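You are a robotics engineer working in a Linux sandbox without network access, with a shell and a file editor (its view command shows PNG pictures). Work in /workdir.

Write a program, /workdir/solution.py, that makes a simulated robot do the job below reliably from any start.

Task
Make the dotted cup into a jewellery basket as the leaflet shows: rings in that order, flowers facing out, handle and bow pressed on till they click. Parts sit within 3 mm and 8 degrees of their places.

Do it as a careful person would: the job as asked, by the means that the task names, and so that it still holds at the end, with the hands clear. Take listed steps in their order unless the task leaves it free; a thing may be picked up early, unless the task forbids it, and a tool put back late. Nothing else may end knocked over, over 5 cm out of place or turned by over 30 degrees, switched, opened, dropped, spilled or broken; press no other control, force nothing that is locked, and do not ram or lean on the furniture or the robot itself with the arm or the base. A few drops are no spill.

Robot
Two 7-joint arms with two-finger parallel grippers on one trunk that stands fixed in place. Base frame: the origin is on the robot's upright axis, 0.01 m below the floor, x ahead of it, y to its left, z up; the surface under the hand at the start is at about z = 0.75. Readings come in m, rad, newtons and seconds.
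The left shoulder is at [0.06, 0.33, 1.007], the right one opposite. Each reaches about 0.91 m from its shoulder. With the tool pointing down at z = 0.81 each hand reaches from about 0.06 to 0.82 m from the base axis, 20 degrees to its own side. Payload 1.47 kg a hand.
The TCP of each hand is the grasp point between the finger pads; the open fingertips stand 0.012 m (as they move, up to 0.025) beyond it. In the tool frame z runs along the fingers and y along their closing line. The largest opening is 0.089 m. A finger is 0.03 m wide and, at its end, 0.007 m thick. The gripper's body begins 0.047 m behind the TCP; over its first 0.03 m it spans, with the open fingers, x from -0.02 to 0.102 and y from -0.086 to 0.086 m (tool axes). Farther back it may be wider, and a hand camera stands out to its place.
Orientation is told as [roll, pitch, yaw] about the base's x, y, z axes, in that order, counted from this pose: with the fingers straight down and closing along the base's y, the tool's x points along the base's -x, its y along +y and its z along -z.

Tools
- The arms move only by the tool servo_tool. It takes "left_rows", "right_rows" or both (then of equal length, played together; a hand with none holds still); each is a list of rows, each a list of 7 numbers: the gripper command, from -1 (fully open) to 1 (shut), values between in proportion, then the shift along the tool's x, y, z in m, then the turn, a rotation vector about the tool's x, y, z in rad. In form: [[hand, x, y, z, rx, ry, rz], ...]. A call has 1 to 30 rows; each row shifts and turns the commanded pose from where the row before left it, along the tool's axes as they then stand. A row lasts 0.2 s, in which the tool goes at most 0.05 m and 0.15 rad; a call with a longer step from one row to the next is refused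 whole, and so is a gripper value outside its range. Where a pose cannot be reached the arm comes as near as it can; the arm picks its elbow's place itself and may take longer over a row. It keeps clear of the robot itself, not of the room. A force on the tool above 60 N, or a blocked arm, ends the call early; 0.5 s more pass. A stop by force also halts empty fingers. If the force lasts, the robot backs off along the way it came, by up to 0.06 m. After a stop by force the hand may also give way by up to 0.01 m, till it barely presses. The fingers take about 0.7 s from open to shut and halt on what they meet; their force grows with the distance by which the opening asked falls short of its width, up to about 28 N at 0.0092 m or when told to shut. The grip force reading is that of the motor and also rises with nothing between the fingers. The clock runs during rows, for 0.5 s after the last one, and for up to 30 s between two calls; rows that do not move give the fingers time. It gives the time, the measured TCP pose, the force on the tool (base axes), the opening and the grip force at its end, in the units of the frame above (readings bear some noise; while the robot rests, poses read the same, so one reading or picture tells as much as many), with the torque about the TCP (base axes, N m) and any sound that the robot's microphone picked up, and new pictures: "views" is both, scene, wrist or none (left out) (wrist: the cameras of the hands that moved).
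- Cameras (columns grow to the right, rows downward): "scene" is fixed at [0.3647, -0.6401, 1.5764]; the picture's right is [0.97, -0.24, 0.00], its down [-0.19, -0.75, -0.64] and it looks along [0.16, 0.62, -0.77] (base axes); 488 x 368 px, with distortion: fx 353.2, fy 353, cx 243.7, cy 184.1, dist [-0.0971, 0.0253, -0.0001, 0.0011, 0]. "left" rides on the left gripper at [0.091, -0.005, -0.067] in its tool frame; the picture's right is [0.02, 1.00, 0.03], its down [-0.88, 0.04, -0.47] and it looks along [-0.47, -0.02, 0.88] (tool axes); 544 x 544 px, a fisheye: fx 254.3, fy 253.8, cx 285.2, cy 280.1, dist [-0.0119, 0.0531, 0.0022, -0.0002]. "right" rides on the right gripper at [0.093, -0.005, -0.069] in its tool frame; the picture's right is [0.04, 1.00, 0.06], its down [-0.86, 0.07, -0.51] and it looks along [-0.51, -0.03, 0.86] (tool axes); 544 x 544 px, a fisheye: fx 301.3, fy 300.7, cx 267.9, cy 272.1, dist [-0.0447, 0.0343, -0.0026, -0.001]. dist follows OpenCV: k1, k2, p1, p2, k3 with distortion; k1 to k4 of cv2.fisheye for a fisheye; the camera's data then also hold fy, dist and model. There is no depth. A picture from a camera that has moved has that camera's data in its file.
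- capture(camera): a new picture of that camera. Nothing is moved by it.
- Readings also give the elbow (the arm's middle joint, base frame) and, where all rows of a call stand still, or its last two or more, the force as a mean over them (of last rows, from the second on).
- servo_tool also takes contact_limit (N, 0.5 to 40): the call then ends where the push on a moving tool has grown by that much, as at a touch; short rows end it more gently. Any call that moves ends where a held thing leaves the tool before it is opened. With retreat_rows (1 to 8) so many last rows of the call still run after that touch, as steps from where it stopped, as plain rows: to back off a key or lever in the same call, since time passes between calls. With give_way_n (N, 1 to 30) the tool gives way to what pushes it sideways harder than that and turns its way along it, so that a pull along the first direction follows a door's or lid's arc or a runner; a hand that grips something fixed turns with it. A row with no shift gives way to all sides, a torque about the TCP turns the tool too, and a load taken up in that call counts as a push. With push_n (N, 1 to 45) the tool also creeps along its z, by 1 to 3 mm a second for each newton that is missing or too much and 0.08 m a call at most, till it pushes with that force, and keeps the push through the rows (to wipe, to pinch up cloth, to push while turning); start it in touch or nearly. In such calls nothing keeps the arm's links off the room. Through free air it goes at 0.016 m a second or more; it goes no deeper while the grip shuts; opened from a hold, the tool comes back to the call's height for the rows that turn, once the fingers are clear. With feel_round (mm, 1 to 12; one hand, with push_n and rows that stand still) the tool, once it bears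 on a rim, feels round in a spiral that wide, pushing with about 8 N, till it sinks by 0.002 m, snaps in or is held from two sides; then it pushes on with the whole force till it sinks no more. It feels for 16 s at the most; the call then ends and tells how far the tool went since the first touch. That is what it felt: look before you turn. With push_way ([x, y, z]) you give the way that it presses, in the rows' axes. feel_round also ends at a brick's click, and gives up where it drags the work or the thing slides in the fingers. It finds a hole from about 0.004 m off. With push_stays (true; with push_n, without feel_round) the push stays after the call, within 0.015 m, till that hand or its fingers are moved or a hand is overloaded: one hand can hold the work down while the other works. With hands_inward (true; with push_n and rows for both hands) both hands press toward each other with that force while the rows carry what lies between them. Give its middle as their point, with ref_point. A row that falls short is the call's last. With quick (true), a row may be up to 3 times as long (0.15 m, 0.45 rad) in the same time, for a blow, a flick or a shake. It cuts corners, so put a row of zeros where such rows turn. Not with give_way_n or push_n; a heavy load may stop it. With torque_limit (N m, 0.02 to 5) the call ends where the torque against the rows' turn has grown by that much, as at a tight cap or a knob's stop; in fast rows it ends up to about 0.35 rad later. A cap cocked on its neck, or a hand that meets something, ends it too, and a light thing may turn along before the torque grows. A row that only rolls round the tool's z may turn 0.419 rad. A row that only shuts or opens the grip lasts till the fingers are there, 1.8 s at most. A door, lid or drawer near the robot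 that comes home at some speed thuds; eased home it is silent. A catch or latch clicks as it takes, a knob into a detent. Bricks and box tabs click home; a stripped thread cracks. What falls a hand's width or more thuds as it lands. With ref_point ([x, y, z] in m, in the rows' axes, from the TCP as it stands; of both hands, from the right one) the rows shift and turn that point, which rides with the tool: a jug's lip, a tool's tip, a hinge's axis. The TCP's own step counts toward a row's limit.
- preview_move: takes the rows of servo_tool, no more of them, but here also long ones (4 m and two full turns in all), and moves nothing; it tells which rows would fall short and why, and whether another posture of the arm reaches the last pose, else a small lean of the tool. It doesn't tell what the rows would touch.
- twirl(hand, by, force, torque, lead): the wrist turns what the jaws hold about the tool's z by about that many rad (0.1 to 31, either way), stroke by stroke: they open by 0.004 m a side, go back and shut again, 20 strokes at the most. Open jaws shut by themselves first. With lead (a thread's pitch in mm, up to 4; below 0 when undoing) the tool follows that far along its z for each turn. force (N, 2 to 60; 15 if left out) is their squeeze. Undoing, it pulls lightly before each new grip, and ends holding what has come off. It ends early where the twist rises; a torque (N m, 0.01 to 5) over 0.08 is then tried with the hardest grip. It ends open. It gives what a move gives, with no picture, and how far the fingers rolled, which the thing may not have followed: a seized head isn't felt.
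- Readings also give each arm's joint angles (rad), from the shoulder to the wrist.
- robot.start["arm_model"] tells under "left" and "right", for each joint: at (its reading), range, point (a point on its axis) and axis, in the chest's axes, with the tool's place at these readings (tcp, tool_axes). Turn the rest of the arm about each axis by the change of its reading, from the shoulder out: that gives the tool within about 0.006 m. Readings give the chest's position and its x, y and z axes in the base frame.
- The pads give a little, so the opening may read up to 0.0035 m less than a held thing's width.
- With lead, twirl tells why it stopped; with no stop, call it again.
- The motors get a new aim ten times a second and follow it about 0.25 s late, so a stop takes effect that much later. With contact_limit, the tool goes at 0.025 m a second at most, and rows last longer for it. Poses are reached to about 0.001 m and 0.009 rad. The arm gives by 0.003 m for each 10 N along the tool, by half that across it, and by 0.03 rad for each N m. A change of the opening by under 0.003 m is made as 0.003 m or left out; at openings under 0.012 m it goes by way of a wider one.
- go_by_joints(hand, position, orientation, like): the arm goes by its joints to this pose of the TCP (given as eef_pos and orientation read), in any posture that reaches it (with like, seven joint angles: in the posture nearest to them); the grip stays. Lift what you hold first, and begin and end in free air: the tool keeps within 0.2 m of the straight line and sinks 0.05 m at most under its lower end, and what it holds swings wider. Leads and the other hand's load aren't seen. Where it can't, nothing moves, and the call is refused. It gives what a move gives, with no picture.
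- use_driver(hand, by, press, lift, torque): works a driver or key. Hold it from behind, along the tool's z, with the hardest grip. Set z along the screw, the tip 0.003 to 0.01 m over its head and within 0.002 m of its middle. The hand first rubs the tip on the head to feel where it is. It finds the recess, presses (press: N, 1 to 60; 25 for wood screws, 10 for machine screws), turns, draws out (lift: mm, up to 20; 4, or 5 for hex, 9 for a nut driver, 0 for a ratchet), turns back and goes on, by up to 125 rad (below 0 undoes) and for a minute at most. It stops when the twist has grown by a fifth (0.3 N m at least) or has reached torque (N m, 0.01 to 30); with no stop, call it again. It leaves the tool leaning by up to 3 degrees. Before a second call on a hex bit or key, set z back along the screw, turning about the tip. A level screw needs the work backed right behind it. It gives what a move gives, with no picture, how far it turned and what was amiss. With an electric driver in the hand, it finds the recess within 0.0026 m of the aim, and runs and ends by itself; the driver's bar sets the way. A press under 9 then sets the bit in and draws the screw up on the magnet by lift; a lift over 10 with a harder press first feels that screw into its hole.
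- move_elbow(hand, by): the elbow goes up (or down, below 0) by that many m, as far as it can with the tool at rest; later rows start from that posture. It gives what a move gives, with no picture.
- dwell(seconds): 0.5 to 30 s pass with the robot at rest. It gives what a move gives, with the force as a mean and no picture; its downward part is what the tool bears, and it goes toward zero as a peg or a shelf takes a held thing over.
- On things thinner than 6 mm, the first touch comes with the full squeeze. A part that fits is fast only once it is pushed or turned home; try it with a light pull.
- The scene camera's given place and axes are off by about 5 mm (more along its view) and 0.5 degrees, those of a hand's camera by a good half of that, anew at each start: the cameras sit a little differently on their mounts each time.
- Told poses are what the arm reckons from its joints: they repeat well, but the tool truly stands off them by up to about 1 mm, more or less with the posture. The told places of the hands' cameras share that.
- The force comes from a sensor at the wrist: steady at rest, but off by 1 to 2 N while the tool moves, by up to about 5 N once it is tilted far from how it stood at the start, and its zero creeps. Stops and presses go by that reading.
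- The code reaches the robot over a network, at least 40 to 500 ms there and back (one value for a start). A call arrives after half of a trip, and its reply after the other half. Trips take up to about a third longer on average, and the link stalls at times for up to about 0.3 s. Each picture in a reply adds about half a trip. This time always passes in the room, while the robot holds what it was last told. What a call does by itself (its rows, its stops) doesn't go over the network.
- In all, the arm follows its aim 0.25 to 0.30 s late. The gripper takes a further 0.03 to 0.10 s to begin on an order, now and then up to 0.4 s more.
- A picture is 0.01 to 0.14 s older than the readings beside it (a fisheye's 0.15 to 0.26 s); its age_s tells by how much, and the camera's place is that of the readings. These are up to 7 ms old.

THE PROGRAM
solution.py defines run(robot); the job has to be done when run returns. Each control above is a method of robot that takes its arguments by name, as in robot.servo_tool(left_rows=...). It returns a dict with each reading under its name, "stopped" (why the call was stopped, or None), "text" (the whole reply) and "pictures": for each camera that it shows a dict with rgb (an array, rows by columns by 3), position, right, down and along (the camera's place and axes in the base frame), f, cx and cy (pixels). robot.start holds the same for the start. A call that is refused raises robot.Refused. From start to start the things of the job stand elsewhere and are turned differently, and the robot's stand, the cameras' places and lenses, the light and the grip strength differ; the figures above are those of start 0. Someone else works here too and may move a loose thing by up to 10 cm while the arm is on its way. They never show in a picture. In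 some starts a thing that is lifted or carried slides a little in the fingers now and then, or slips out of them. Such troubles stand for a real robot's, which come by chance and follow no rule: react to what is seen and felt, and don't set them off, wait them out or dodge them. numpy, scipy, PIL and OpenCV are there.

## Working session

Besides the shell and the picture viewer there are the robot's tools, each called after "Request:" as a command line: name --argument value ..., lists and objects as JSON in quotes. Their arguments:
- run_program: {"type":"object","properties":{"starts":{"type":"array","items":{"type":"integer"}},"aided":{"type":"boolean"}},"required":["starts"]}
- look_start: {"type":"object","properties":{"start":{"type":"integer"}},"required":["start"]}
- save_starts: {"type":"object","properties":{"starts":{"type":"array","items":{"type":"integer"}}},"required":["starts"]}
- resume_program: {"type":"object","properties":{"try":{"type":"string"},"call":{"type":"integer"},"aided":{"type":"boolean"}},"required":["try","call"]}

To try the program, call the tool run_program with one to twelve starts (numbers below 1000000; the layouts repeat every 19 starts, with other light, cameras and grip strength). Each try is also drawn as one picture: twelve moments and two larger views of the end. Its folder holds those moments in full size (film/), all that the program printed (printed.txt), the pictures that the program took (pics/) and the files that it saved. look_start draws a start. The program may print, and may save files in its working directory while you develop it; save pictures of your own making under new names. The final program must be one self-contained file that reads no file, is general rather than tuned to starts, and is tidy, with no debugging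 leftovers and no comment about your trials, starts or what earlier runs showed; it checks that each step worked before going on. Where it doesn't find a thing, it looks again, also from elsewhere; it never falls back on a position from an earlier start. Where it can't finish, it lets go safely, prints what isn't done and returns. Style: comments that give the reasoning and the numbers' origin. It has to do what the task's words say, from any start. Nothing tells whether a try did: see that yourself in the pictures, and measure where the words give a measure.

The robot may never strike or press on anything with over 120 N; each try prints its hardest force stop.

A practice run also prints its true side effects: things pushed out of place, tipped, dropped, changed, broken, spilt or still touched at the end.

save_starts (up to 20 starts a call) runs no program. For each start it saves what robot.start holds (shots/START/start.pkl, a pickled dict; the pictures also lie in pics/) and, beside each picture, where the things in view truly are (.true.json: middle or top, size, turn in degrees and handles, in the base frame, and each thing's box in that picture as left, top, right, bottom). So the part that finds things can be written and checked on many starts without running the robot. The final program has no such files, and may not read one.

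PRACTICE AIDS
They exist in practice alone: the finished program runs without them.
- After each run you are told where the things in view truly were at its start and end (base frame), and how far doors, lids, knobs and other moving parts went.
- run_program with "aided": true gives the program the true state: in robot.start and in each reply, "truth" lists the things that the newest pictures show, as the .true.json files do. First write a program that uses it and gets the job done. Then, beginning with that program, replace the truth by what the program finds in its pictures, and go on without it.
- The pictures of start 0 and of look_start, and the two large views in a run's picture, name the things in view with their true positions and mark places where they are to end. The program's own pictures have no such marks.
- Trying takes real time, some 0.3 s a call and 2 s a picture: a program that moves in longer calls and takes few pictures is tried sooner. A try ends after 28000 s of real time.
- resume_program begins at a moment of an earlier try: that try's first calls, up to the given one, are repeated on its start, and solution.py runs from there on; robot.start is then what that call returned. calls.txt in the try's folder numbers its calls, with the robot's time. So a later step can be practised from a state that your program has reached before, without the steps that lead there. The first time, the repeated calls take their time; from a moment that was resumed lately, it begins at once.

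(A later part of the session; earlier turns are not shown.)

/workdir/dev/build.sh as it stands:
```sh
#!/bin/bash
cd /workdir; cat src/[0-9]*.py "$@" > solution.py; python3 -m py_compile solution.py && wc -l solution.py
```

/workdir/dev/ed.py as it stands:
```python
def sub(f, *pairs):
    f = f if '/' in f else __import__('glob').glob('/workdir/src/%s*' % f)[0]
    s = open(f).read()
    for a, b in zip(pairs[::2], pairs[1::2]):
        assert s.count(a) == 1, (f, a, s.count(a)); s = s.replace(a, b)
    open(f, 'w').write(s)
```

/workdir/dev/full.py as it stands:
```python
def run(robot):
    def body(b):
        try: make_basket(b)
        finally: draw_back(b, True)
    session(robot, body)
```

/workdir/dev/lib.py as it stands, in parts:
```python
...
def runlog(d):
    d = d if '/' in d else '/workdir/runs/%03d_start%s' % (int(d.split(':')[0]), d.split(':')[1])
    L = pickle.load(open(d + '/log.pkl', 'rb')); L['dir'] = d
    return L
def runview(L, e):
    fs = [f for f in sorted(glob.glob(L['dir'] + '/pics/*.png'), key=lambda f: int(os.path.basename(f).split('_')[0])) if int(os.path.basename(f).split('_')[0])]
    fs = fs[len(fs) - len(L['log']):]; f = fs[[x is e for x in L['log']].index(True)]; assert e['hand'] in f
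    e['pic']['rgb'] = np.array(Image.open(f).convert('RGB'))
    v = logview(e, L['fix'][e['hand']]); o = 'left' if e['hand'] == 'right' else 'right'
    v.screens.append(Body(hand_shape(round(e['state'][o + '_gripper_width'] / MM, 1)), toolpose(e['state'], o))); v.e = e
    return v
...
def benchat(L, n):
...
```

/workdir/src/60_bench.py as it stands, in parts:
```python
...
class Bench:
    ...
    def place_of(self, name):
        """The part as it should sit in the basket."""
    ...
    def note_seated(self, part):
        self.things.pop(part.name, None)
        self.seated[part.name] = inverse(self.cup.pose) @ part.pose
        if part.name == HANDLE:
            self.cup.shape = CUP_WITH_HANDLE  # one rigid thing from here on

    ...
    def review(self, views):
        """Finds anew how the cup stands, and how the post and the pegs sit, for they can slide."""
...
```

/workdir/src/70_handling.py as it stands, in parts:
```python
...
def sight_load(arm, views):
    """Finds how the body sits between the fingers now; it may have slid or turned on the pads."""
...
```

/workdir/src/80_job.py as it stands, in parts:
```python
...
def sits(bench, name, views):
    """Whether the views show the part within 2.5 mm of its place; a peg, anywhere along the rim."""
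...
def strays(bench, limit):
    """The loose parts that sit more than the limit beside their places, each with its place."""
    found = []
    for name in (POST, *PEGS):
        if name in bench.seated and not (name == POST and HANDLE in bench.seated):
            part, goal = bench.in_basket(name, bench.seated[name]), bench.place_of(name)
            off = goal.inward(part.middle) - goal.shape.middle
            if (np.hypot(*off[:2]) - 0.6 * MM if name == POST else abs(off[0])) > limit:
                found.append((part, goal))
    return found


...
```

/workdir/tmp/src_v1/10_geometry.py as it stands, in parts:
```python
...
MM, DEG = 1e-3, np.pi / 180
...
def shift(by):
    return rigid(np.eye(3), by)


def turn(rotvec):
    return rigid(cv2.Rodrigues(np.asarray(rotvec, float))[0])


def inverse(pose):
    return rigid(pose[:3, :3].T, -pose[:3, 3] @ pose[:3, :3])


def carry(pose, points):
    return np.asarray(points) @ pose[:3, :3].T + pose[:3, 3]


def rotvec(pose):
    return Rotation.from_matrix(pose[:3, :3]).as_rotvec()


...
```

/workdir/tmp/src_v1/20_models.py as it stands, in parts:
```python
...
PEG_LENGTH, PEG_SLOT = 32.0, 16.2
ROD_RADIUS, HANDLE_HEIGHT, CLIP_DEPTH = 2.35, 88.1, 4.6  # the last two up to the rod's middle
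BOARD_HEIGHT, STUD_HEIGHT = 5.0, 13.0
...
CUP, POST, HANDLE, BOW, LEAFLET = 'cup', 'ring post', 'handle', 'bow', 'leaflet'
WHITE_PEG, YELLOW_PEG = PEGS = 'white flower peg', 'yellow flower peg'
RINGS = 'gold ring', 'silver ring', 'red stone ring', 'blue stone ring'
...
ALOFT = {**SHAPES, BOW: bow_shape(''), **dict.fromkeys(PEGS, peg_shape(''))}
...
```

```bash
cd /workdir && cat > tmp/t.py <<'E'
exec(open('/workdir/dev/lib.py').read())
for r,ns in (('16:17',(259,287,343,378,427,507,556,635)),('16:6',(360,484,535,615,705,784))):
  L=runlog(r)
  for n in ns:
    b=benchat(L,n+1); vs=[runview(L,e) for e in L['log'] if e['n'] in (n,n+1)]
    for a in b.arms:
        if a.held: a.held.shape=ALOFT[a.held.name]
    if HANDLE in b.seated: b.note_seated(b.place_of(HANDLE))
    name=vs[0].e['tag']; T=vs[1].e['truth']; c=T['basket body']; t0=time.process_time()
    C=shift(np.r_[c['centre'][:2],c['foot_top_z'][0]])@turn(Z*c['yaw']*DEG)
    print('==',r,n,name,c['yaw'],[(round(carry(inverse(C),T[p]['centre'])[0]*1000/b.size,1),T[p]['yaw']-c['yaw']) for p in PEGS if p in b.seated or p==name])
    if b.right.held: b.review(vs); sight_load(b.right,vs)
    else: b.note_seated(b.place_of(name)); print(sits(b,name,vs),time.process_time()-t0)
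E
python3 tmp/t.py 2>&1 | sed 's/np.float64//g; s/ flower peg//'
```

```text
== 16:17 259 white -89.0 [((0.2), 2.0)]
review cup 0.71 [ 0.1  -0.03  0.01] -89.22
load white 0.75 False [-0.35 -0.05  0.52] [-0.22  0.07 -0.06]
== 16:17 287 white -89.0 [((0.2), 0.0)]
review cup 0.74 [-0.18  0.25  0.1 ] -89.19
review white 0.69 [  0.18 -36.01  35.26] [-0.62  0.6  -0.37]
sits white 0.69 [-0.2   0.38  0.05]
True 0.38389629000000003
== 16:17 343 yellow -89.0 [((0.2), 0.0), ((-1.1), 179.0)]
review cup 0.68 [-0.05  0.03  0.02] -88.68
review white 0.59 [ -0.09 -35.61  34.96] [-1.12  0.37 -1.53]
load yellow 0.76 False [-0.22  0.11  0.35] [ 0.03  0.06 -0.04]
== 16:17 378 yellow -86.0 [((-11.1), -14.0), ((1.9), 177.0)]
review cup 0.64 [ 6.46  0.11 -0.81] -86.25
review white 0.65 [ -9.68 -34.17  34.01] [ -1.13   0.92 -13.1 ]
review yellow 0.73 [ 1.17 35.76 34.32] [ 0.58  0.88 -1.58]
sits yellow 0.72 [ 0.44 -0.04 -0.32]
True 0.5889085000000001
== 16:17 427 handle -86.0 [((-11.1), -14.0), ((1.9), 177.0)]
review cup 0.6 [-0.05  0.13 -0.01] -86.61
review white 0.62 [ -9.75 -34.3   35.37] [ -0.15   1.81 -13.59]
review yellow 0.67 [ 1.03 35.46 35.03] [-0.22  0.36 -3.16]
load handle 0.9 False [-0.02 -0.   -0.08] [-0.01 -0.05 -0.02]
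== 16:17 507 handle -86.0 [((-8.4), -9.0), ((4.6), 171.0)]
review cup 0.67 [ 0.52  0.42 -0.03] -86.34
review white 0.63 [ -6.35 -35.6   35.04] [-1.41  2.81 -9.09]
review yellow 0.66 [ 4.45 35.87 34.86] [-1.18  0.16 -6.21]
sits handle 0.78 [-0.75  1.57  0.36]
True 0.7835697500000003
== 16:17 556 bow -86.0 [((-8.4), -9.0), ((4.6), 171.0)]
review cup 0.75 [-0.02 -0.02  0.05] -85.91
review white 0.68 [ -7.8  -34.1   34.91] [-3.39  1.54 -9.58]
review yellow 0.72 [ 3.82 35.55 34.93] [-2.57  1.68 -8.23]
load bow 0.58 False [-0.54  0.89  0.72] [-1.3  -2.22  0.98]
== 16:17 635 bow -80.0 [((-11.5), -14.0), ((-0.4), 179.0)]
review cup 0.74 [0.5  0.26 0.  ] -79.5
review white 0.67 [-10.05 -34.27  34.79] [ -1.57   1.21 -14.7 ]
review yellow 0.67 [ 0.19 35.55 34.87] [-0.05  1.09 -1.28]
sits bow 0.64 [ 0.73  0.36 -0.86]
True 0.7442996299999995
== 16:6 360 white -89.0 [((0.4), -1.0)]
review cup 0.7 [0.15 0.22 0.05] -89.48
review white 0.66 [  0.07 -36.13  35.05] [-0.09  0.35 -1.88]
sits white 0.66 [-0.29 -0.27 -0.14]
True 0.42993989999999993
== 16:6 484 yellow -91.0 [((-2.5), -9.0), ((-0.7), 181.0)]
review cup 0.65 [-4.69  0.97  0.57] -90.54
review white 0.56 [ -1.17 -35.47  34.78] [ 0.39  1.04 -7.36]
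review yellow 0.71 [-0.13 35.76 35.19] [-0.16  0.17  1.29]
sits yellow 0.69 [-0.1  -0.12 -0.02]
True 0.606982199
== 16:6 535 handle -91.0 [((-2.5), -9.0), ((-0.7), 181.0)]
review cup 0.61 [-0.05  0.06  0.06] -90.59
review white 0.71 [ -1.89 -35.71  35.17] [ 2.77  1.4  -9.39]
review yellow 0.54 [ 0.04 34.74 35.06] [-1.53 -0.64 -2.32]
load handle 0.77 False [-0.38  0.    0.09] [-0.01  0.14  0.02]
== 16:6 615 handle -91.0 [((-6.7), -9.0), ((-4.9), 189.0)]
review cup 0.63 [0.42 0.23 0.01] -90.47
review white 0.66 [ -6.25 -35.38  35.27] [ -1.48   2.12 -10.92]
review yellow 0.57 [-4.62 35.06 35.38] [-2.56 -2.11  9.63]
sits handle 0.76 [0.09 0.02 0.06]
True 0.8093870400000007
== 16:6 705 bow -90.0 [((-7.4), -12.0), ((-4.2), 188.0)]
review cup 0.68 [-0.2  -0.07 -0.07] -90.53
review white 0.66 [ -6.87 -35.01  35.22] [  0.1    1.52 -11.69]
review yellow 0.61 [-4.17 35.   34.86] [-3.62 -1.61  9.79]
load bow 0.63 False [-0.3   0.    0.12] [ 0.48  0.2  -0.4 ]
== 16:6 784 bow -91.0 [((-8.8), -9.0), ((-3.9), 186.0)]
review cup 0.69 [ 0.01  0.42 -0.04] -91.32
review white 0.64 [ -6.83 -35.34  34.95] [ -1.24   2.37 -10.28]
review yellow 0.61 [-2.7  35.37 34.83] [-2.77 -0.7   6.13]
sits bow 0.75 [ 0.12  0.26 -0.92]
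True 0.8277427599999996
```

```bash
cd /workdir && python3 - <<'E'
exec(open('dev/ed.py').read())
sub('20','2.35, 88.1, 4.6 ','2.35, 88.1, 5.5 ')
sub('80','''            if (np.hypot(*off[:2]) - 0.6 * MM if name == POST else abs(off[0])) > limit:
''','''            twist = abs(rotvec(inverse(goal.pose) @ part.pose)[2]) / (3.2 * DEG) * MM
            if (np.hypot(*off[:2]) - 0.6 * MM if name == POST else max(abs(off[0]), twist)) > limit:
''')
E
dev/build.sh dev/spy.py dev/full.py
```

```text
1957 solution.py
```

Request:
run_program --starts '[3,5,8,10,14,16]' --aided true

```text
start 3: the program ran to its end; ended at 346 s after 207 calls; force stops 0; side effects: none; picture: runs/017_start3/film.png
truly, at the start (base frame, m): basket body middle [0.717, -0.238, 0.761], turned -97.0 degrees; ring post middle [0.794, -0.046, 0.764], turned 109.0 degrees; wide gold ring middle [0.722, 0.056, 0.75], turned 70.0 degrees; blue stone ring middle [0.706, -0.016, 0.75], turned 86.0 degrees; red stone ring middle [0.65, 0.073, 0.75], turned 119.0 degrees; wide silver ring middle [0.633, 0.0, 0.75], turned 138.0 degrees; white flower peg middle [0.441, -0.481, 0.75], turned 130.0 degrees; yellow flower peg middle [0.606, -0.504, 0.745], turned 54.0 degrees; arched handle middle [0.631, -0.52, 0.79], turned -110.0 degrees; white bow middle [0.51, -0.561, 0.745], turned -99.0 degrees; trim board middle [0.588, -0.549, 0.748], turned -110.0 degrees; ring board middle [0.733, 0.054, 0.743], turned -103.0 degrees
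truly, at the end (base frame, m): basket body middle [0.381, 0.0, 0.761], turned -89.0 degrees; ring post middle [0.794, -0.046, 0.764], turned 109.0 degrees; wide gold ring middle [0.722, 0.056, 0.75], turned 70.0 degrees; blue stone ring middle [0.706, -0.016, 0.75], turned 86.0 degrees; red stone ring middle [0.65, 0.073, 0.75], turned 119.0 degrees; wide silver ring middle [0.633, 0.0, 0.75], turned 138.0 degrees; white flower peg middle [0.441, -0.481, 0.75], turned 130.0 degrees; yellow flower peg middle [0.606, -0.504, 0.745], turned 54.0 degrees; arched handle middle [0.631, -0.52, 0.79], turned -110.0 degrees; white bow middle [0.51, -0.561, 0.745], turned -99.0 degrees; trim board middle [0.588, -0.549, 0.748], turned -110.0 degrees
Traceback (most recent call last):
  File "solution.py", line 1661, in pick_up
    way = plan(bench, bench.things[name], goals_of(bench, name), hover)
  File "solution.py", line 1475, in plan
    for grip in grips(body, goals[0]) for arm in arms]
                ~~~~~^^^^^^^^^^^^^^^^
  File "solution.py", line 1431, in grips
    tilts, sides = (0, 12, -12, 24, -24, 35, -35, 45, -45, 55, -55), (1, -1)[is_round(body):]
                                                                     ~~~~~~~^^^^^^^^^^^^^^^^^
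TypeError: slice indices must be integers or None or have an __index__ method
345.4 207 60

start 5: the program ran to its end; ended at 394 s after 203 calls; force stops 0; side effects: none; picture: runs/017_start5/film.png
truly, at the start (base frame, m): basket body middle [0.685, 0.124, 0.757], turned -96.0 degrees; ring post middle [0.812, 0.378, 0.76], turned 45.0 degrees; wide gold ring middle [0.692, 0.336, 0.747], turned 91.0 degrees; blue stone ring middle [0.627, 0.262, 0.747], turned 107.0 degrees; red stone ring middle [0.697, 0.267, 0.747], turned -19.0 degrees; wide silver ring middle [0.622, 0.331, 0.747], turned 176.0 degrees; white flower peg middle [0.513, -0.19, 0.747], turned 16.0 degrees; yellow flower peg middle [0.81, -0.132, 0.742], turned 49.0 degrees; arched handle middle [0.703, -0.161, 0.784], turned -103.0 degrees; white bow middle [0.627, -0.292, 0.742], turned 165.0 degrees
truly, at the end (base frame, m): basket body middle [0.38, 0.001, 0.757], turned -90.0 degrees; ring post middle [0.812, 0.378, 0.76], turned 45.0 degrees; wide gold ring middle [0.692, 0.336, 0.747], turned 91.0 degrees; blue stone ring middle [0.627, 0.262, 0.747], turned 107.0 degrees; red stone ring middle [0.697, 0.267, 0.747], turned -19.0 degrees; wide silver ring middle [0.622, 0.331, 0.747], turned 176.0 degrees; white flower peg middle [0.513, -0.19, 0.747], turned 16.0 degrees; yellow flower peg middle [0.81, -0.132, 0.742], turned 49.0 degrees; arched handle middle [0.703, -0.161, 0.784], turned -103.0 degrees; white bow middle [0.627, -0.292, 0.742], turned 165.0 degrees
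Traceback (most recent call last):
  File "solution.py", line 1661, in pick_up
    way = plan(bench, bench.things[name], goals_of(bench, name), hover)
  File "solution.py", line 1475, in plan
    for grip in grips(body, goals[0]) for arm in arms]
                ~~~~~^^^^^^^^^^^^^^^^
  File "solution.py", line 1431, in grips
    tilts, sides = (0, 12, -12, 24, -24, 35, -35, 45, -45, 55, -55), (1, -1)[is_round(body):]
                                                                     ~~~~~~~^^^^^^^^^^^^^^^^^
TypeError: slice indices must be integers or None or have an __index__ method
394.2 203 62

start 8: the program ran to its end; ended at 334 s after 194 calls; force stops 0; side effects: none; picture: runs/017_start8/film.png
truly, at the start (base frame, m): basket body middle [0.645, 0.005, 0.763], turned -104.0 degrees; ring post middle [0.546, 0.388, 0.767], turned -74.0 degrees; wide gold ring middle [0.529, 0.212, 0.754], turned 85.0 degrees; blue stone ring middle [0.531, 0.278, 0.754], turned 97.0 degrees; red stone ring middle [0.595, 0.211, 0.754], turned -57.0 degrees; wide silver ring middle [0.596, 0.277, 0.754], turned 175.0 degrees; white flower peg middle [0.519, -0.284, 0.745], turned 133.0 degrees; yellow flower peg middle [0.7, -0.169, 0.749], turned -26.0 degrees; arched handle middle [0.673, -0.206, 0.789], turned -67.0 degrees; white bow middle [0.633, -0.358, 0.749], turned -15.0 degrees; trim board middle [0.664, -0.251, 0.752], turned -67.0 degrees; ring board middle [0.606, 0.276, 0.748], turned -91.0 degrees
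truly, at the end (base frame, m): basket body middle [0.38, 0.0, 0.763], turned -90.0 degrees; ring post middle [0.546, 0.388, 0.767], turned -74.0 degrees; blue stone ring middle [0.531, 0.278, 0.754], turned 97.0 degrees; red stone ring middle [0.595, 0.211, 0.754], turned -57.0 degrees; white flower peg middle [0.519, -0.284, 0.745], turned 133.0 degrees; yellow flower peg middle [0.7, -0.169, 0.749], turned -26.0 degrees; arched handle middle [0.673, -0.206, 0.789], turned -67.0 degrees; white bow middle [0.633, -0.358, 0.749], turned -15.0 degrees; ring board middle [0.606, 0.276, 0.748], turned -91.0 degrees; trim board middle [0.664, -0.251, 0.752], turned -67.0 degrees
Traceback (most recent call last):
  File "solution.py", line 1661, in pick_up
    way = plan(bench, bench.things[name], goals_of(bench, name), hover)
  File "solution.py", line 1475, in plan
    for grip in grips(body, goals[0]) for arm in arms]
                ~~~~~^^^^^^^^^^^^^^^^
  File "solution.py", line 1431, in grips
    tilts, sides = (0, 12, -12, 24, -24, 35, -35, 45, -45, 55, -55), (1, -1)[is_round(body):]
                                                                     ~~~~~~~^^^^^^^^^^^^^^^^^
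TypeError: slice indices must be integers or None or have an __index__ method
334.0 194 47

start 10: the program ran to its end; ended at 350 s after 202 calls; force stops 0; side effects: none; picture: runs/017_start10/film.png
truly, at the start (base frame, m): basket body middle [0.722, 0.083, 0.763], turned -76.0 degrees; ring post middle [0.839, 0.26, 0.767], turned 60.0 degrees; wide gold ring middle [0.737, 0.194, 0.754], turned 77.0 degrees; blue stone ring middle [0.666, 0.199, 0.754], turned -78.0 degrees; red stone ring middle [0.742, 0.264, 0.754], turned -44.0 degrees; wide silver ring middle [0.671, 0.269, 0.754], turned -17.0 degrees; white flower peg middle [0.573, -0.278, 0.746], turned -32.0 degrees; yellow flower peg middle [0.666, -0.138, 0.748], turned 163.0 degrees; arched handle middle [0.748, -0.143, 0.791], turned -91.0 degrees; white bow middle [0.738, -0.256, 0.748], turned -15.0 degrees; ring board middle [0.752, 0.264, 0.747], turned -94.0 degrees; trim board middle [0.714, -0.182, 0.751], turned -91.0 degrees
truly, at the end (base frame, m): basket body middle [0.379, 0.0, 0.763], turned -89.0 degrees; ring post middle [0.839, 0.26, 0.767], turned 60.0 degrees; wide gold ring middle [0.737, 0.194, 0.754], turned 77.0 degrees; blue stone ring middle [0.666, 0.199, 0.754], turned -78.0 degrees; red stone ring middle [0.742, 0.264, 0.754], turned -44.0 degrees; wide silver ring middle [0.671, 0.269, 0.754], turned -17.0 degrees; white flower peg middle [0.573, -0.278, 0.746], turned -32.0 degrees; yellow flower peg middle [0.666, -0.138, 0.748], turned 163.0 degrees; arched handle middle [0.748, -0.143, 0.791], turned -91.0 degrees; white bow middle [0.738, -0.256, 0.748], turned -15.0 degrees
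Traceback (most recent call last):
  File "solution.py", line 1661, in pick_up
    way = plan(bench, bench.things[name], goals_of(bench, name), hover)
  File "solution.py", line 1475, in plan
    for grip in grips(body, goals[0]) for arm in arms]
                ~~~~~^^^^^^^^^^^^^^^^
  File "solution.py", line 1431, in grips
    tilts, sides = (0, 12, -12, 24, -24, 35, -35, 45, -45, 55, -55), (1, -1)[is_round(body):]
                                                                     ~~~~~~~^^^^^^^^^^^^^^^^^
TypeError: slice indices must be integers or None or have an __index__ method
350.0 202 62

start 14: the program ran to its end; ended at 340 s after 208 calls; force stops 0; side effects: none; picture: runs/017_start14/film.png
truly, at the start (base frame, m): basket body middle [0.779, -0.019, 0.76], turned -108.0 degrees; ring post middle [0.715, 0.346, 0.763], turned -124.0 degrees; wide gold ring middle [0.681, 0.3, 0.751], turned -104.0 degrees; blue stone ring middle [0.659, 0.237, 0.751], turned -103.0 degrees; red stone ring middle [0.744, 0.278, 0.751], turned 109.0 degrees; wide silver ring middle [0.722, 0.215, 0.751], turned 138.0 degrees; white flower peg middle [0.61, -0.136, 0.751], turned 155.0 degrees; yellow flower peg middle [0.683, -0.34, 0.746], turned -83.0 degrees; arched handle middle [0.709, -0.238, 0.786], turned -89.0 degrees; white bow middle [0.782, -0.299, 0.745], turned 51.0 degrees; white t-shirt middle [0.523, -0.753, 0.763], its own corners (two of the hem, then the upper outer ends) [[0.583, -0.778, 0.737], [0.565, -0.688, 0.737], [0.538, -0.658, 0.737], [0.557, -0.839, 0.737]], the middle of its top edge [0.426, -0.72, 0.737], 20% lying open
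truly, at the end (base frame, m): basket body middle [0.381, 0.0, 0.76], turned -90.0 degrees; ring post middle [0.715, 0.346, 0.763], turned -124.0 degrees; wide gold ring middle [0.681, 0.3, 0.751], turned -104.0 degrees; blue stone ring middle [0.659, 0.237, 0.751], turned -103.0 degrees; red stone ring middle [0.744, 0.278, 0.751], turned 109.0 degrees; wide silver ring middle [0.722, 0.215, 0.751], turned 138.0 degrees; white flower peg middle [0.61, -0.136, 0.751], turned 155.0 degrees; yellow flower peg middle [0.683, -0.34, 0.746], turned -83.0 degrees; arched handle middle [0.709, -0.238, 0.786], turned -89.0 degrees; white bow middle [0.782, -0.299, 0.745], turned 51.0 degrees; trim board middle [0.683, -0.276, 0.748], turned -89.0 degrees
Traceback (most recent call last):
  File "solution.py", line 1661, in pick_up
    way = plan(bench, bench.things[name], goals_of(bench, name), hover)
  File "solution.py", line 1475, in plan
    for grip in grips(body, goals[0]) for arm in arms]
                ~~~~~^^^^^^^^^^^^^^^^
  File "solution.py", line 1431, in grips
    tilts, sides = (0, 12, -12, 24, -24, 35, -35, 45, -45, 55, -55), (1, -1)[is_round(body):]
                                                                     ~~~~~~~^^^^^^^^^^^^^^^^^
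TypeError: slice indices must be integers or None or have an __index__ method
339.6 208 52

start 16: the program ran to its end; ended at 325 s after 200 calls; force stops 0; side effects: none; picture: runs/017_start16/film.png
truly, at the start (base frame, m): basket body middle [0.708, -0.108, 0.76], turned -126.0 degrees; ring post middle [0.857, 0.207, 0.764], turned 33.0 degrees; wide gold ring middle [0.662, 0.193, 0.751], turned 52.0 degrees; blue stone ring middle [0.718, 0.156, 0.751], turned 72.0 degrees; red stone ring middle [0.756, 0.213, 0.751], turned 95.0 degrees; wide silver ring middle [0.699, 0.25, 0.751], turned -41.0 degrees; white flower peg middle [0.519, -0.303, 0.746], turned 129.0 degrees; yellow flower peg middle [0.733, -0.237, 0.746], turned -115.0 degrees; arched handle middle [0.664, -0.298, 0.787], turned -95.0 degrees; white bow middle [0.623, -0.279, 0.746], turned -88.0 degrees; trim board middle [0.634, -0.335, 0.749], turned -95.0 degrees
truly, at the end (base frame, m): basket body middle [0.38, -0.001, 0.76], turned -90.0 degrees; ring post middle [0.857, 0.207, 0.764], turned 33.0 degrees; wide gold ring middle [0.662, 0.193, 0.751], turned 52.0 degrees; blue stone ring middle [0.718, 0.156, 0.751], turned 72.0 degrees; red stone ring middle [0.756, 0.213, 0.751], turned 95.0 degrees; wide silver ring middle [0.699, 0.25, 0.751], turned -41.0 degrees; white flower peg middle [0.519, -0.303, 0.746], turned 129.0 degrees; yellow flower peg middle [0.733, -0.237, 0.746], turned -115.0 degrees; arched handle middle [0.664, -0.298, 0.787], turned -95.0 degrees; white bow middle [0.623, -0.279, 0.746], turned -88.0 degrees; trim board middle [0.634, -0.335, 0.749], turned -95.0 degrees
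Traceback (most recent call last):
  File "solution.py", line 1661, in pick_up
    way = plan(bench, bench.things[name], goals_of(bench, name), hover)
  File "solution.py", line 1475, in plan
    for grip in grips(body, goals[0]) for arm in arms]
                ~~~~~^^^^^^^^^^^^^^^^
  File "solution.py", line 1431, in grips
    tilts, sides = (0, 12, -12, 24, -24, 35, -35, 45, -45, 55, -55), (1, -1)[is_round(body):]
                                                                     ~~~~~~~^^^^^^^^^^^^^^^^^
TypeError: slice indices must be integers or None or have an __index__ method
325.0 200 54
```

```bash
cd /workdir && ls . src dev && wc -l src/* && cat src/70_handling.py
```

```text
.:
__pycache__
dev
pics
runs
shots
solution.py
src
start0
tmp

dev:
base.py
build.sh
c1.py
c2.py
c3.py
c4.py
c5.py
c6.py
calls.py
cam.py
e1.py
e2.py
e3.py
e4.py
e5.py
e6.py
e7.py
e8.py
ed.py
flow.py
full.py
lib.py
mont.py
p1.py
rel.py
resume.py
see.py
spy.py
t_kin.py
truths.py

src:
10_geometry.py
20_models.py
30_vision.py
40_finding.py
50_arm.py
60_bench.py
70_handling.py
80_job.py
  223 src/10_geometry.py
  150 src/20_models.py
  194 src/30_vision.py
  189 src/40_finding.py
  362 src/50_arm.py
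  270 src/60_bench.py
  192 src/70_handling.py
  306 src/80_job.py
 1886 total


# ---------------------------------------------------------------- taking hold and letting go

def rim_pinch(angle):
    """Flat fingers on the curved wall stand 5 mm apart; the wall leans out by 5.4 degrees."""
    spoke = turn(Z * angle * DEG)
    return carry(spoke, (36, 0, CUP_HEIGHT - 6)), carry(spoke @ turn(Y * 5.4 * DEG), X), 4.9, 8


# Where each thing may be pinched, the best way first: the point between the pads, the closing line,
# the width there, and how far the fingertips should reach past the point (mm).
PINCHES = {CUP: [rim_pinch(side * (90 + off)) for off in (0, 20, -20, 40, -40) for side in (-1, 1)],
           POST: [((0, 0, 34), Y, 2 * POST_RADIUS, 7)],
           **dict.fromkeys(RINGS, [((0, 0, RING_HEIGHT / 2), Y, 2 * RING_RADIUS, 1.8)]),
           **dict.fromkeys(PEGS, [((0, 0, 26.5), X, 7.7, 4), ((0, 0, PEG_LENGTH / 2), Z, PEG_LENGTH, 5)]),
           HANDLE: [((0, 0, 86.5), Y, 2 * ROD_RADIUS, 10)] + [((x, 0, 49), X, 7, 4) for x in (-35, 35)],
           BOW: [((0, 0, 14.5), X, 45.8, 5), ((0, 0, 15), Y, 10.4, 5), ((0, 0, 10.9), Z, 22, 4)]}
HOVER = 0.04  # the hand comes and goes straight, from this high
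Grip = collections.namedtuple('Grip', 'cost grasp width')
Plan = collections.namedtuple('Plan', 'arm grip start gape goal')


def above(pose, by):
    return shift(Z * by) @ pose


def descent(tool, height):
    return [above(tool, by) for by in np.linspace(height, 0, 7)]


def spun(pose, step=15):
    return [pose @ turn(Z * angle * DEG) for angle in range(0, 360, step)]


def grips(body, goal):
    """All ways to pinch the body as it lies: deep in the fingers and with the hand upright first."""
    down, offers = -body.pose[2, :3], []
    for rank, (point, closing, width, depth) in enumerate(PINCHES[body.name]):
        if abs(closing @ down) > 0.35:
            continue
        width *= MM * body.size
        tilts, sides = (0, 12, -12, 24, -24, 35, -35, 45, -45, 55, -55), (1, -1)[is_round(body):]
        for tilt, side in itertools.product(tilts, sides):
            x = np.cross(side * closing, down)
            pinch = frame(np.cross(x, side * closing), x, np.multiply(point, MM * body.size))
            pinch = pinch @ turn(Y * tilt * DEG)
            leans = np.arccos(np.clip([pinch[:3, 2] @ down, -(goal @ pinch)[2, 2]], -1, 1))
            if leans.max() < 66 * DEG:
                offers += [Grip(0.1 * rank + leans @ leans + 0.4 * less + (aside / 12) ** 2,
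                                pinch @ shift([aside * MM, 0, (depth - less) * MM - fingertip(width)]), width)
                           for less in range(4) for aside in (0, 4, -4, 7, -7, 9, -9, 11, -11)]
    return sorted(offers, key=lambda grip: grip.cost)


def stance(arm, grip, poses, things, gapes, hover=HOVER, rooms=(2.5 * MM, MM)):
    """The handiest of the poses at which the arm can have the body in this grip and open its fingers.

    Gives that pose and the first of the gapes (how much wider than the body) that has room, or None.
    """
    offers = []
    for pose in poses:
        tool = pose @ grip.grasp
        postures = arm.postures(above(tool, hover), 0.18 if min(rooms) > 0 else 0.12, 1)
        if postures:
            shut = arm.hand_room(tool, things, grip.width, False)
            offers += [(arm.strain(joints), pose, descent(tool, hover), joints, shut) for joints in postures]
    offers.sort(key=lambda offer: offer[0])
    for gape, room in itertools.product(gapes, rooms[-1:] if len(poses) < 3 else rooms):
        for _, pose, way, joints, shut in offers:
            if (shut > room
                    and all(arm.hand_room(stop, things, grip.width + gape, False) > room for stop in way[::-1])
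                    and arm.arm_room(joints, things) > 5 * min(rooms) and arm.follows(joints, way)):
                return pose, gape
    return None


def is_round(body):
    return RESTS[body.name][0][1] == 0 and body.pose[2, 2] > 0.9


def plan(bench, body, goals, hover=HOVER):
    """An arm and a grip with which the body gets from where it lies to one of the goals, or None."""
    starts, things = spun(body.pose) if is_round(body) else [body.pose], bench.standing(body.name)
    arms = [arm for arm in bench.arms if np.linalg.norm((body.middle - arm.shoulder)[:2]) < 0.9]
    offers = [(grip.cost + 3 * np.linalg.norm(body.middle - arm.shoulder), grip, arm)
              for grip in grips(body, goals[0]) for arm in arms]
    for _, grip, arm in sorted(offers, key=lambda offer: offer[0]):
        hand = arm.hand(body.pose @ grip.grasp, grip.width + 3 * MM)
        if hand.bottom > body.bottom - 8 * MM * is_round(body) and clearance(hand, body) > 0.7 * MM:
            start = stance(arm, grip, starts, things, (10 * MM, 6 * MM, 3.5 * MM))
            end = start and stance(arm, grip, goals, things, (4 * MM,), hover)
            if end:
                return Plan(arm, grip, *start, end[0])
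    return None


def take_hold(body, way):
    """The hand looks twice more on its way down: someone may have moved the body."""
    arm, grip, bench = way.arm, way.grip, way.arm.bench
    body.pose = way.start
    arm.go(above(body.pose @ grip.grasp, HOVER), descent(body.pose @ grip.grasp, HOVER))
    arm.jaws(grip.width + way.gape)
    for height, step in ((0.014, 4 * MM), (0, MM)):
        play = leeway((1.5 * MM, 1.5 * MM, 0.3 * MM), (0, 0, DEG))
        seen = weigh([arm.view()], body, play, bench.around(body), (6, 4, 3, 2, 1, 1))
        NOTE('take', body.name, seen, (body.pose - way.start)[:3, 3] / MM)
        if seen < 0.3:
            body.match = min(body.match, 0.3)
            raise Setback(f'the {body.name} is not where it was')
        tool = body.pose @ grip.grasp
        arm.line(above(tool, arm.aim[2, 3] - tool[2, 3]))
        if arm.line(above(tool, height), step, contact_limit=3) > 1.5 * MM:
            raise Setback(f'the fingers met something on the way to the {body.name}')
    arm.jaws(0)
    if abs(arm.opening - grip.width) > 3 * MM:
        arm.jaws(max(grip.width, arm.opening) + way.gape)
        raise Setback(f'the fingers did not close on the {body.name} as they should')
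    bench.things.pop(body.name, None)
    arm.held = Body(ALOFT[body.name], body.pose, body.size, body.name)
    arm.grasp, arm.width = inverse(body.pose) @ arm.tool, arm.opening


def take(body, way):
    arm = way.arm
    take_hold(body, way)
    arm.line(above(arm.aim, 0.016), 4 * MM)  # slowly off its stud or out of its block
    if body.name != CUP:
        arm.rise(HOVER - 0.016)
    sight_load(arm, [arm.view()])


def sight_load(arm, views):
    """Finds how the body sits between the fingers now; it may have slid or turned on the pads."""
    body, = arm.load()
    pivot, others = arm.tool @ shift(Z * (fingertip(arm.opening) - 5 * MM)), arm.bench.around(body)
    play = leeway((2 * MM, 0.5 * MM, 2 * MM), (2 * DEG, 5 * DEG, 2 * DEG), axes=pivot)
    guesses = [body.at(pivot @ turn(Y * angle) @ inverse(pivot) @ body.pose)
               for angle in np.arange(-0.6, 0.6, 1.5 * MM / body.radius)]
    slid = seek(views, guesses, 7 * MM, np.linspace(-7, 7, 11) * MM, play, others, keep=4)
    old = body.at(body.pose)
    body = slid if slid.match > weigh(views, body, play, others) + 0.04 else body
    NOTE('load', body.name, body.match, body is slid, (body.middle - old.middle) @ arm.tool[:3, :3] / MM, rotvec(body.pose @ inverse(old.pose)) @ arm.tool[:3, :3] / DEG)
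    arm.grasp = inverse(body.pose) @ arm.tool
    return body


def bring(arm, pose, hover):
    """Carries the body to above this pose, high enough to clear the basket even if that is moved."""
    bench = arm.bench
    top = max([body.outward(body.shape.corners)[:, 2].max() for body in bench.standing()
               if body.name in (CUP, *bench.seated)], default=bench.table)
    lift = top + 0.012 - arm.load()[0].bottom
    if lift > 2 * MM and arm.follows(arm.joints, descent(arm.tool, lift)[::-1]):
        arm.rise(lift)
    arm.go(above(pose @ arm.grasp, hover), descent(pose @ arm.grasp, hover))


def glide(arm, pose):
    """Carries the body straight and slowly to above this pose at its present height, if that is free."""
    tool, things = pose @ arm.grasp, arm.bench.standing()
    goal = above(tool, arm.aim[2, 3] - tool[2, 3])
    spin, by = rotvec(inverse(arm.aim) @ goal), (goal - arm.aim)[:3, 3]
    stops = [shift(by * share) @ arm.aim @ turn(spin * share) for share in np.linspace(0, 1, 40)]
    arm.other.park()
    return (arm.follows(arm.joints, stops) and all(arm.hand_room(stop, things) > 5 * MM for stop in stops)
            and not arm.line(goal))


def let_go(arm):
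    """Opens the fingers as far as there is room and draws the hand straight up."""
    body, = arm.load()
    things, arm.held = arm.bench.standing(body.name), None
    gapes = [gape for gape in (10 * MM, 7 * MM) if all(
        arm.hand_room(stop, things, arm.opening + gape) > 2 * MM for stop in descent(arm.tool, HOVER))]
    arm.jaws(arm.opening + max(gapes, default=4 * MM))
    arm.line(above(arm.aim, 0.016), 4 * MM)
    arm.rise(HOVER)
    return body


def set_down(arm, pose):
    """Puts the body on the table, by touch. The cup goes low and slowly: a fall would tip it over."""
    if not (arm.held.name == CUP and glide(arm, pose)):
        bring(arm, pose, HOVER)
    sight_load(arm, [arm.view()])
    tool = pose @ arm.grasp
    arm.line(above(tool, max(arm.aim[2, 3] - tool[2, 3], 0.01)))
    if arm.line(above(tool, 5 * MM), 4 * MM, contact_limit=3) < 5 * MM:
        arm.line(above(tool, -4 * MM), 0.7 * MM, contact_limit=2)
    body = let_go(arm)
    body.shape, body.match, arm.bench.things[body.name] = SHAPES[body.name], 1, body
```

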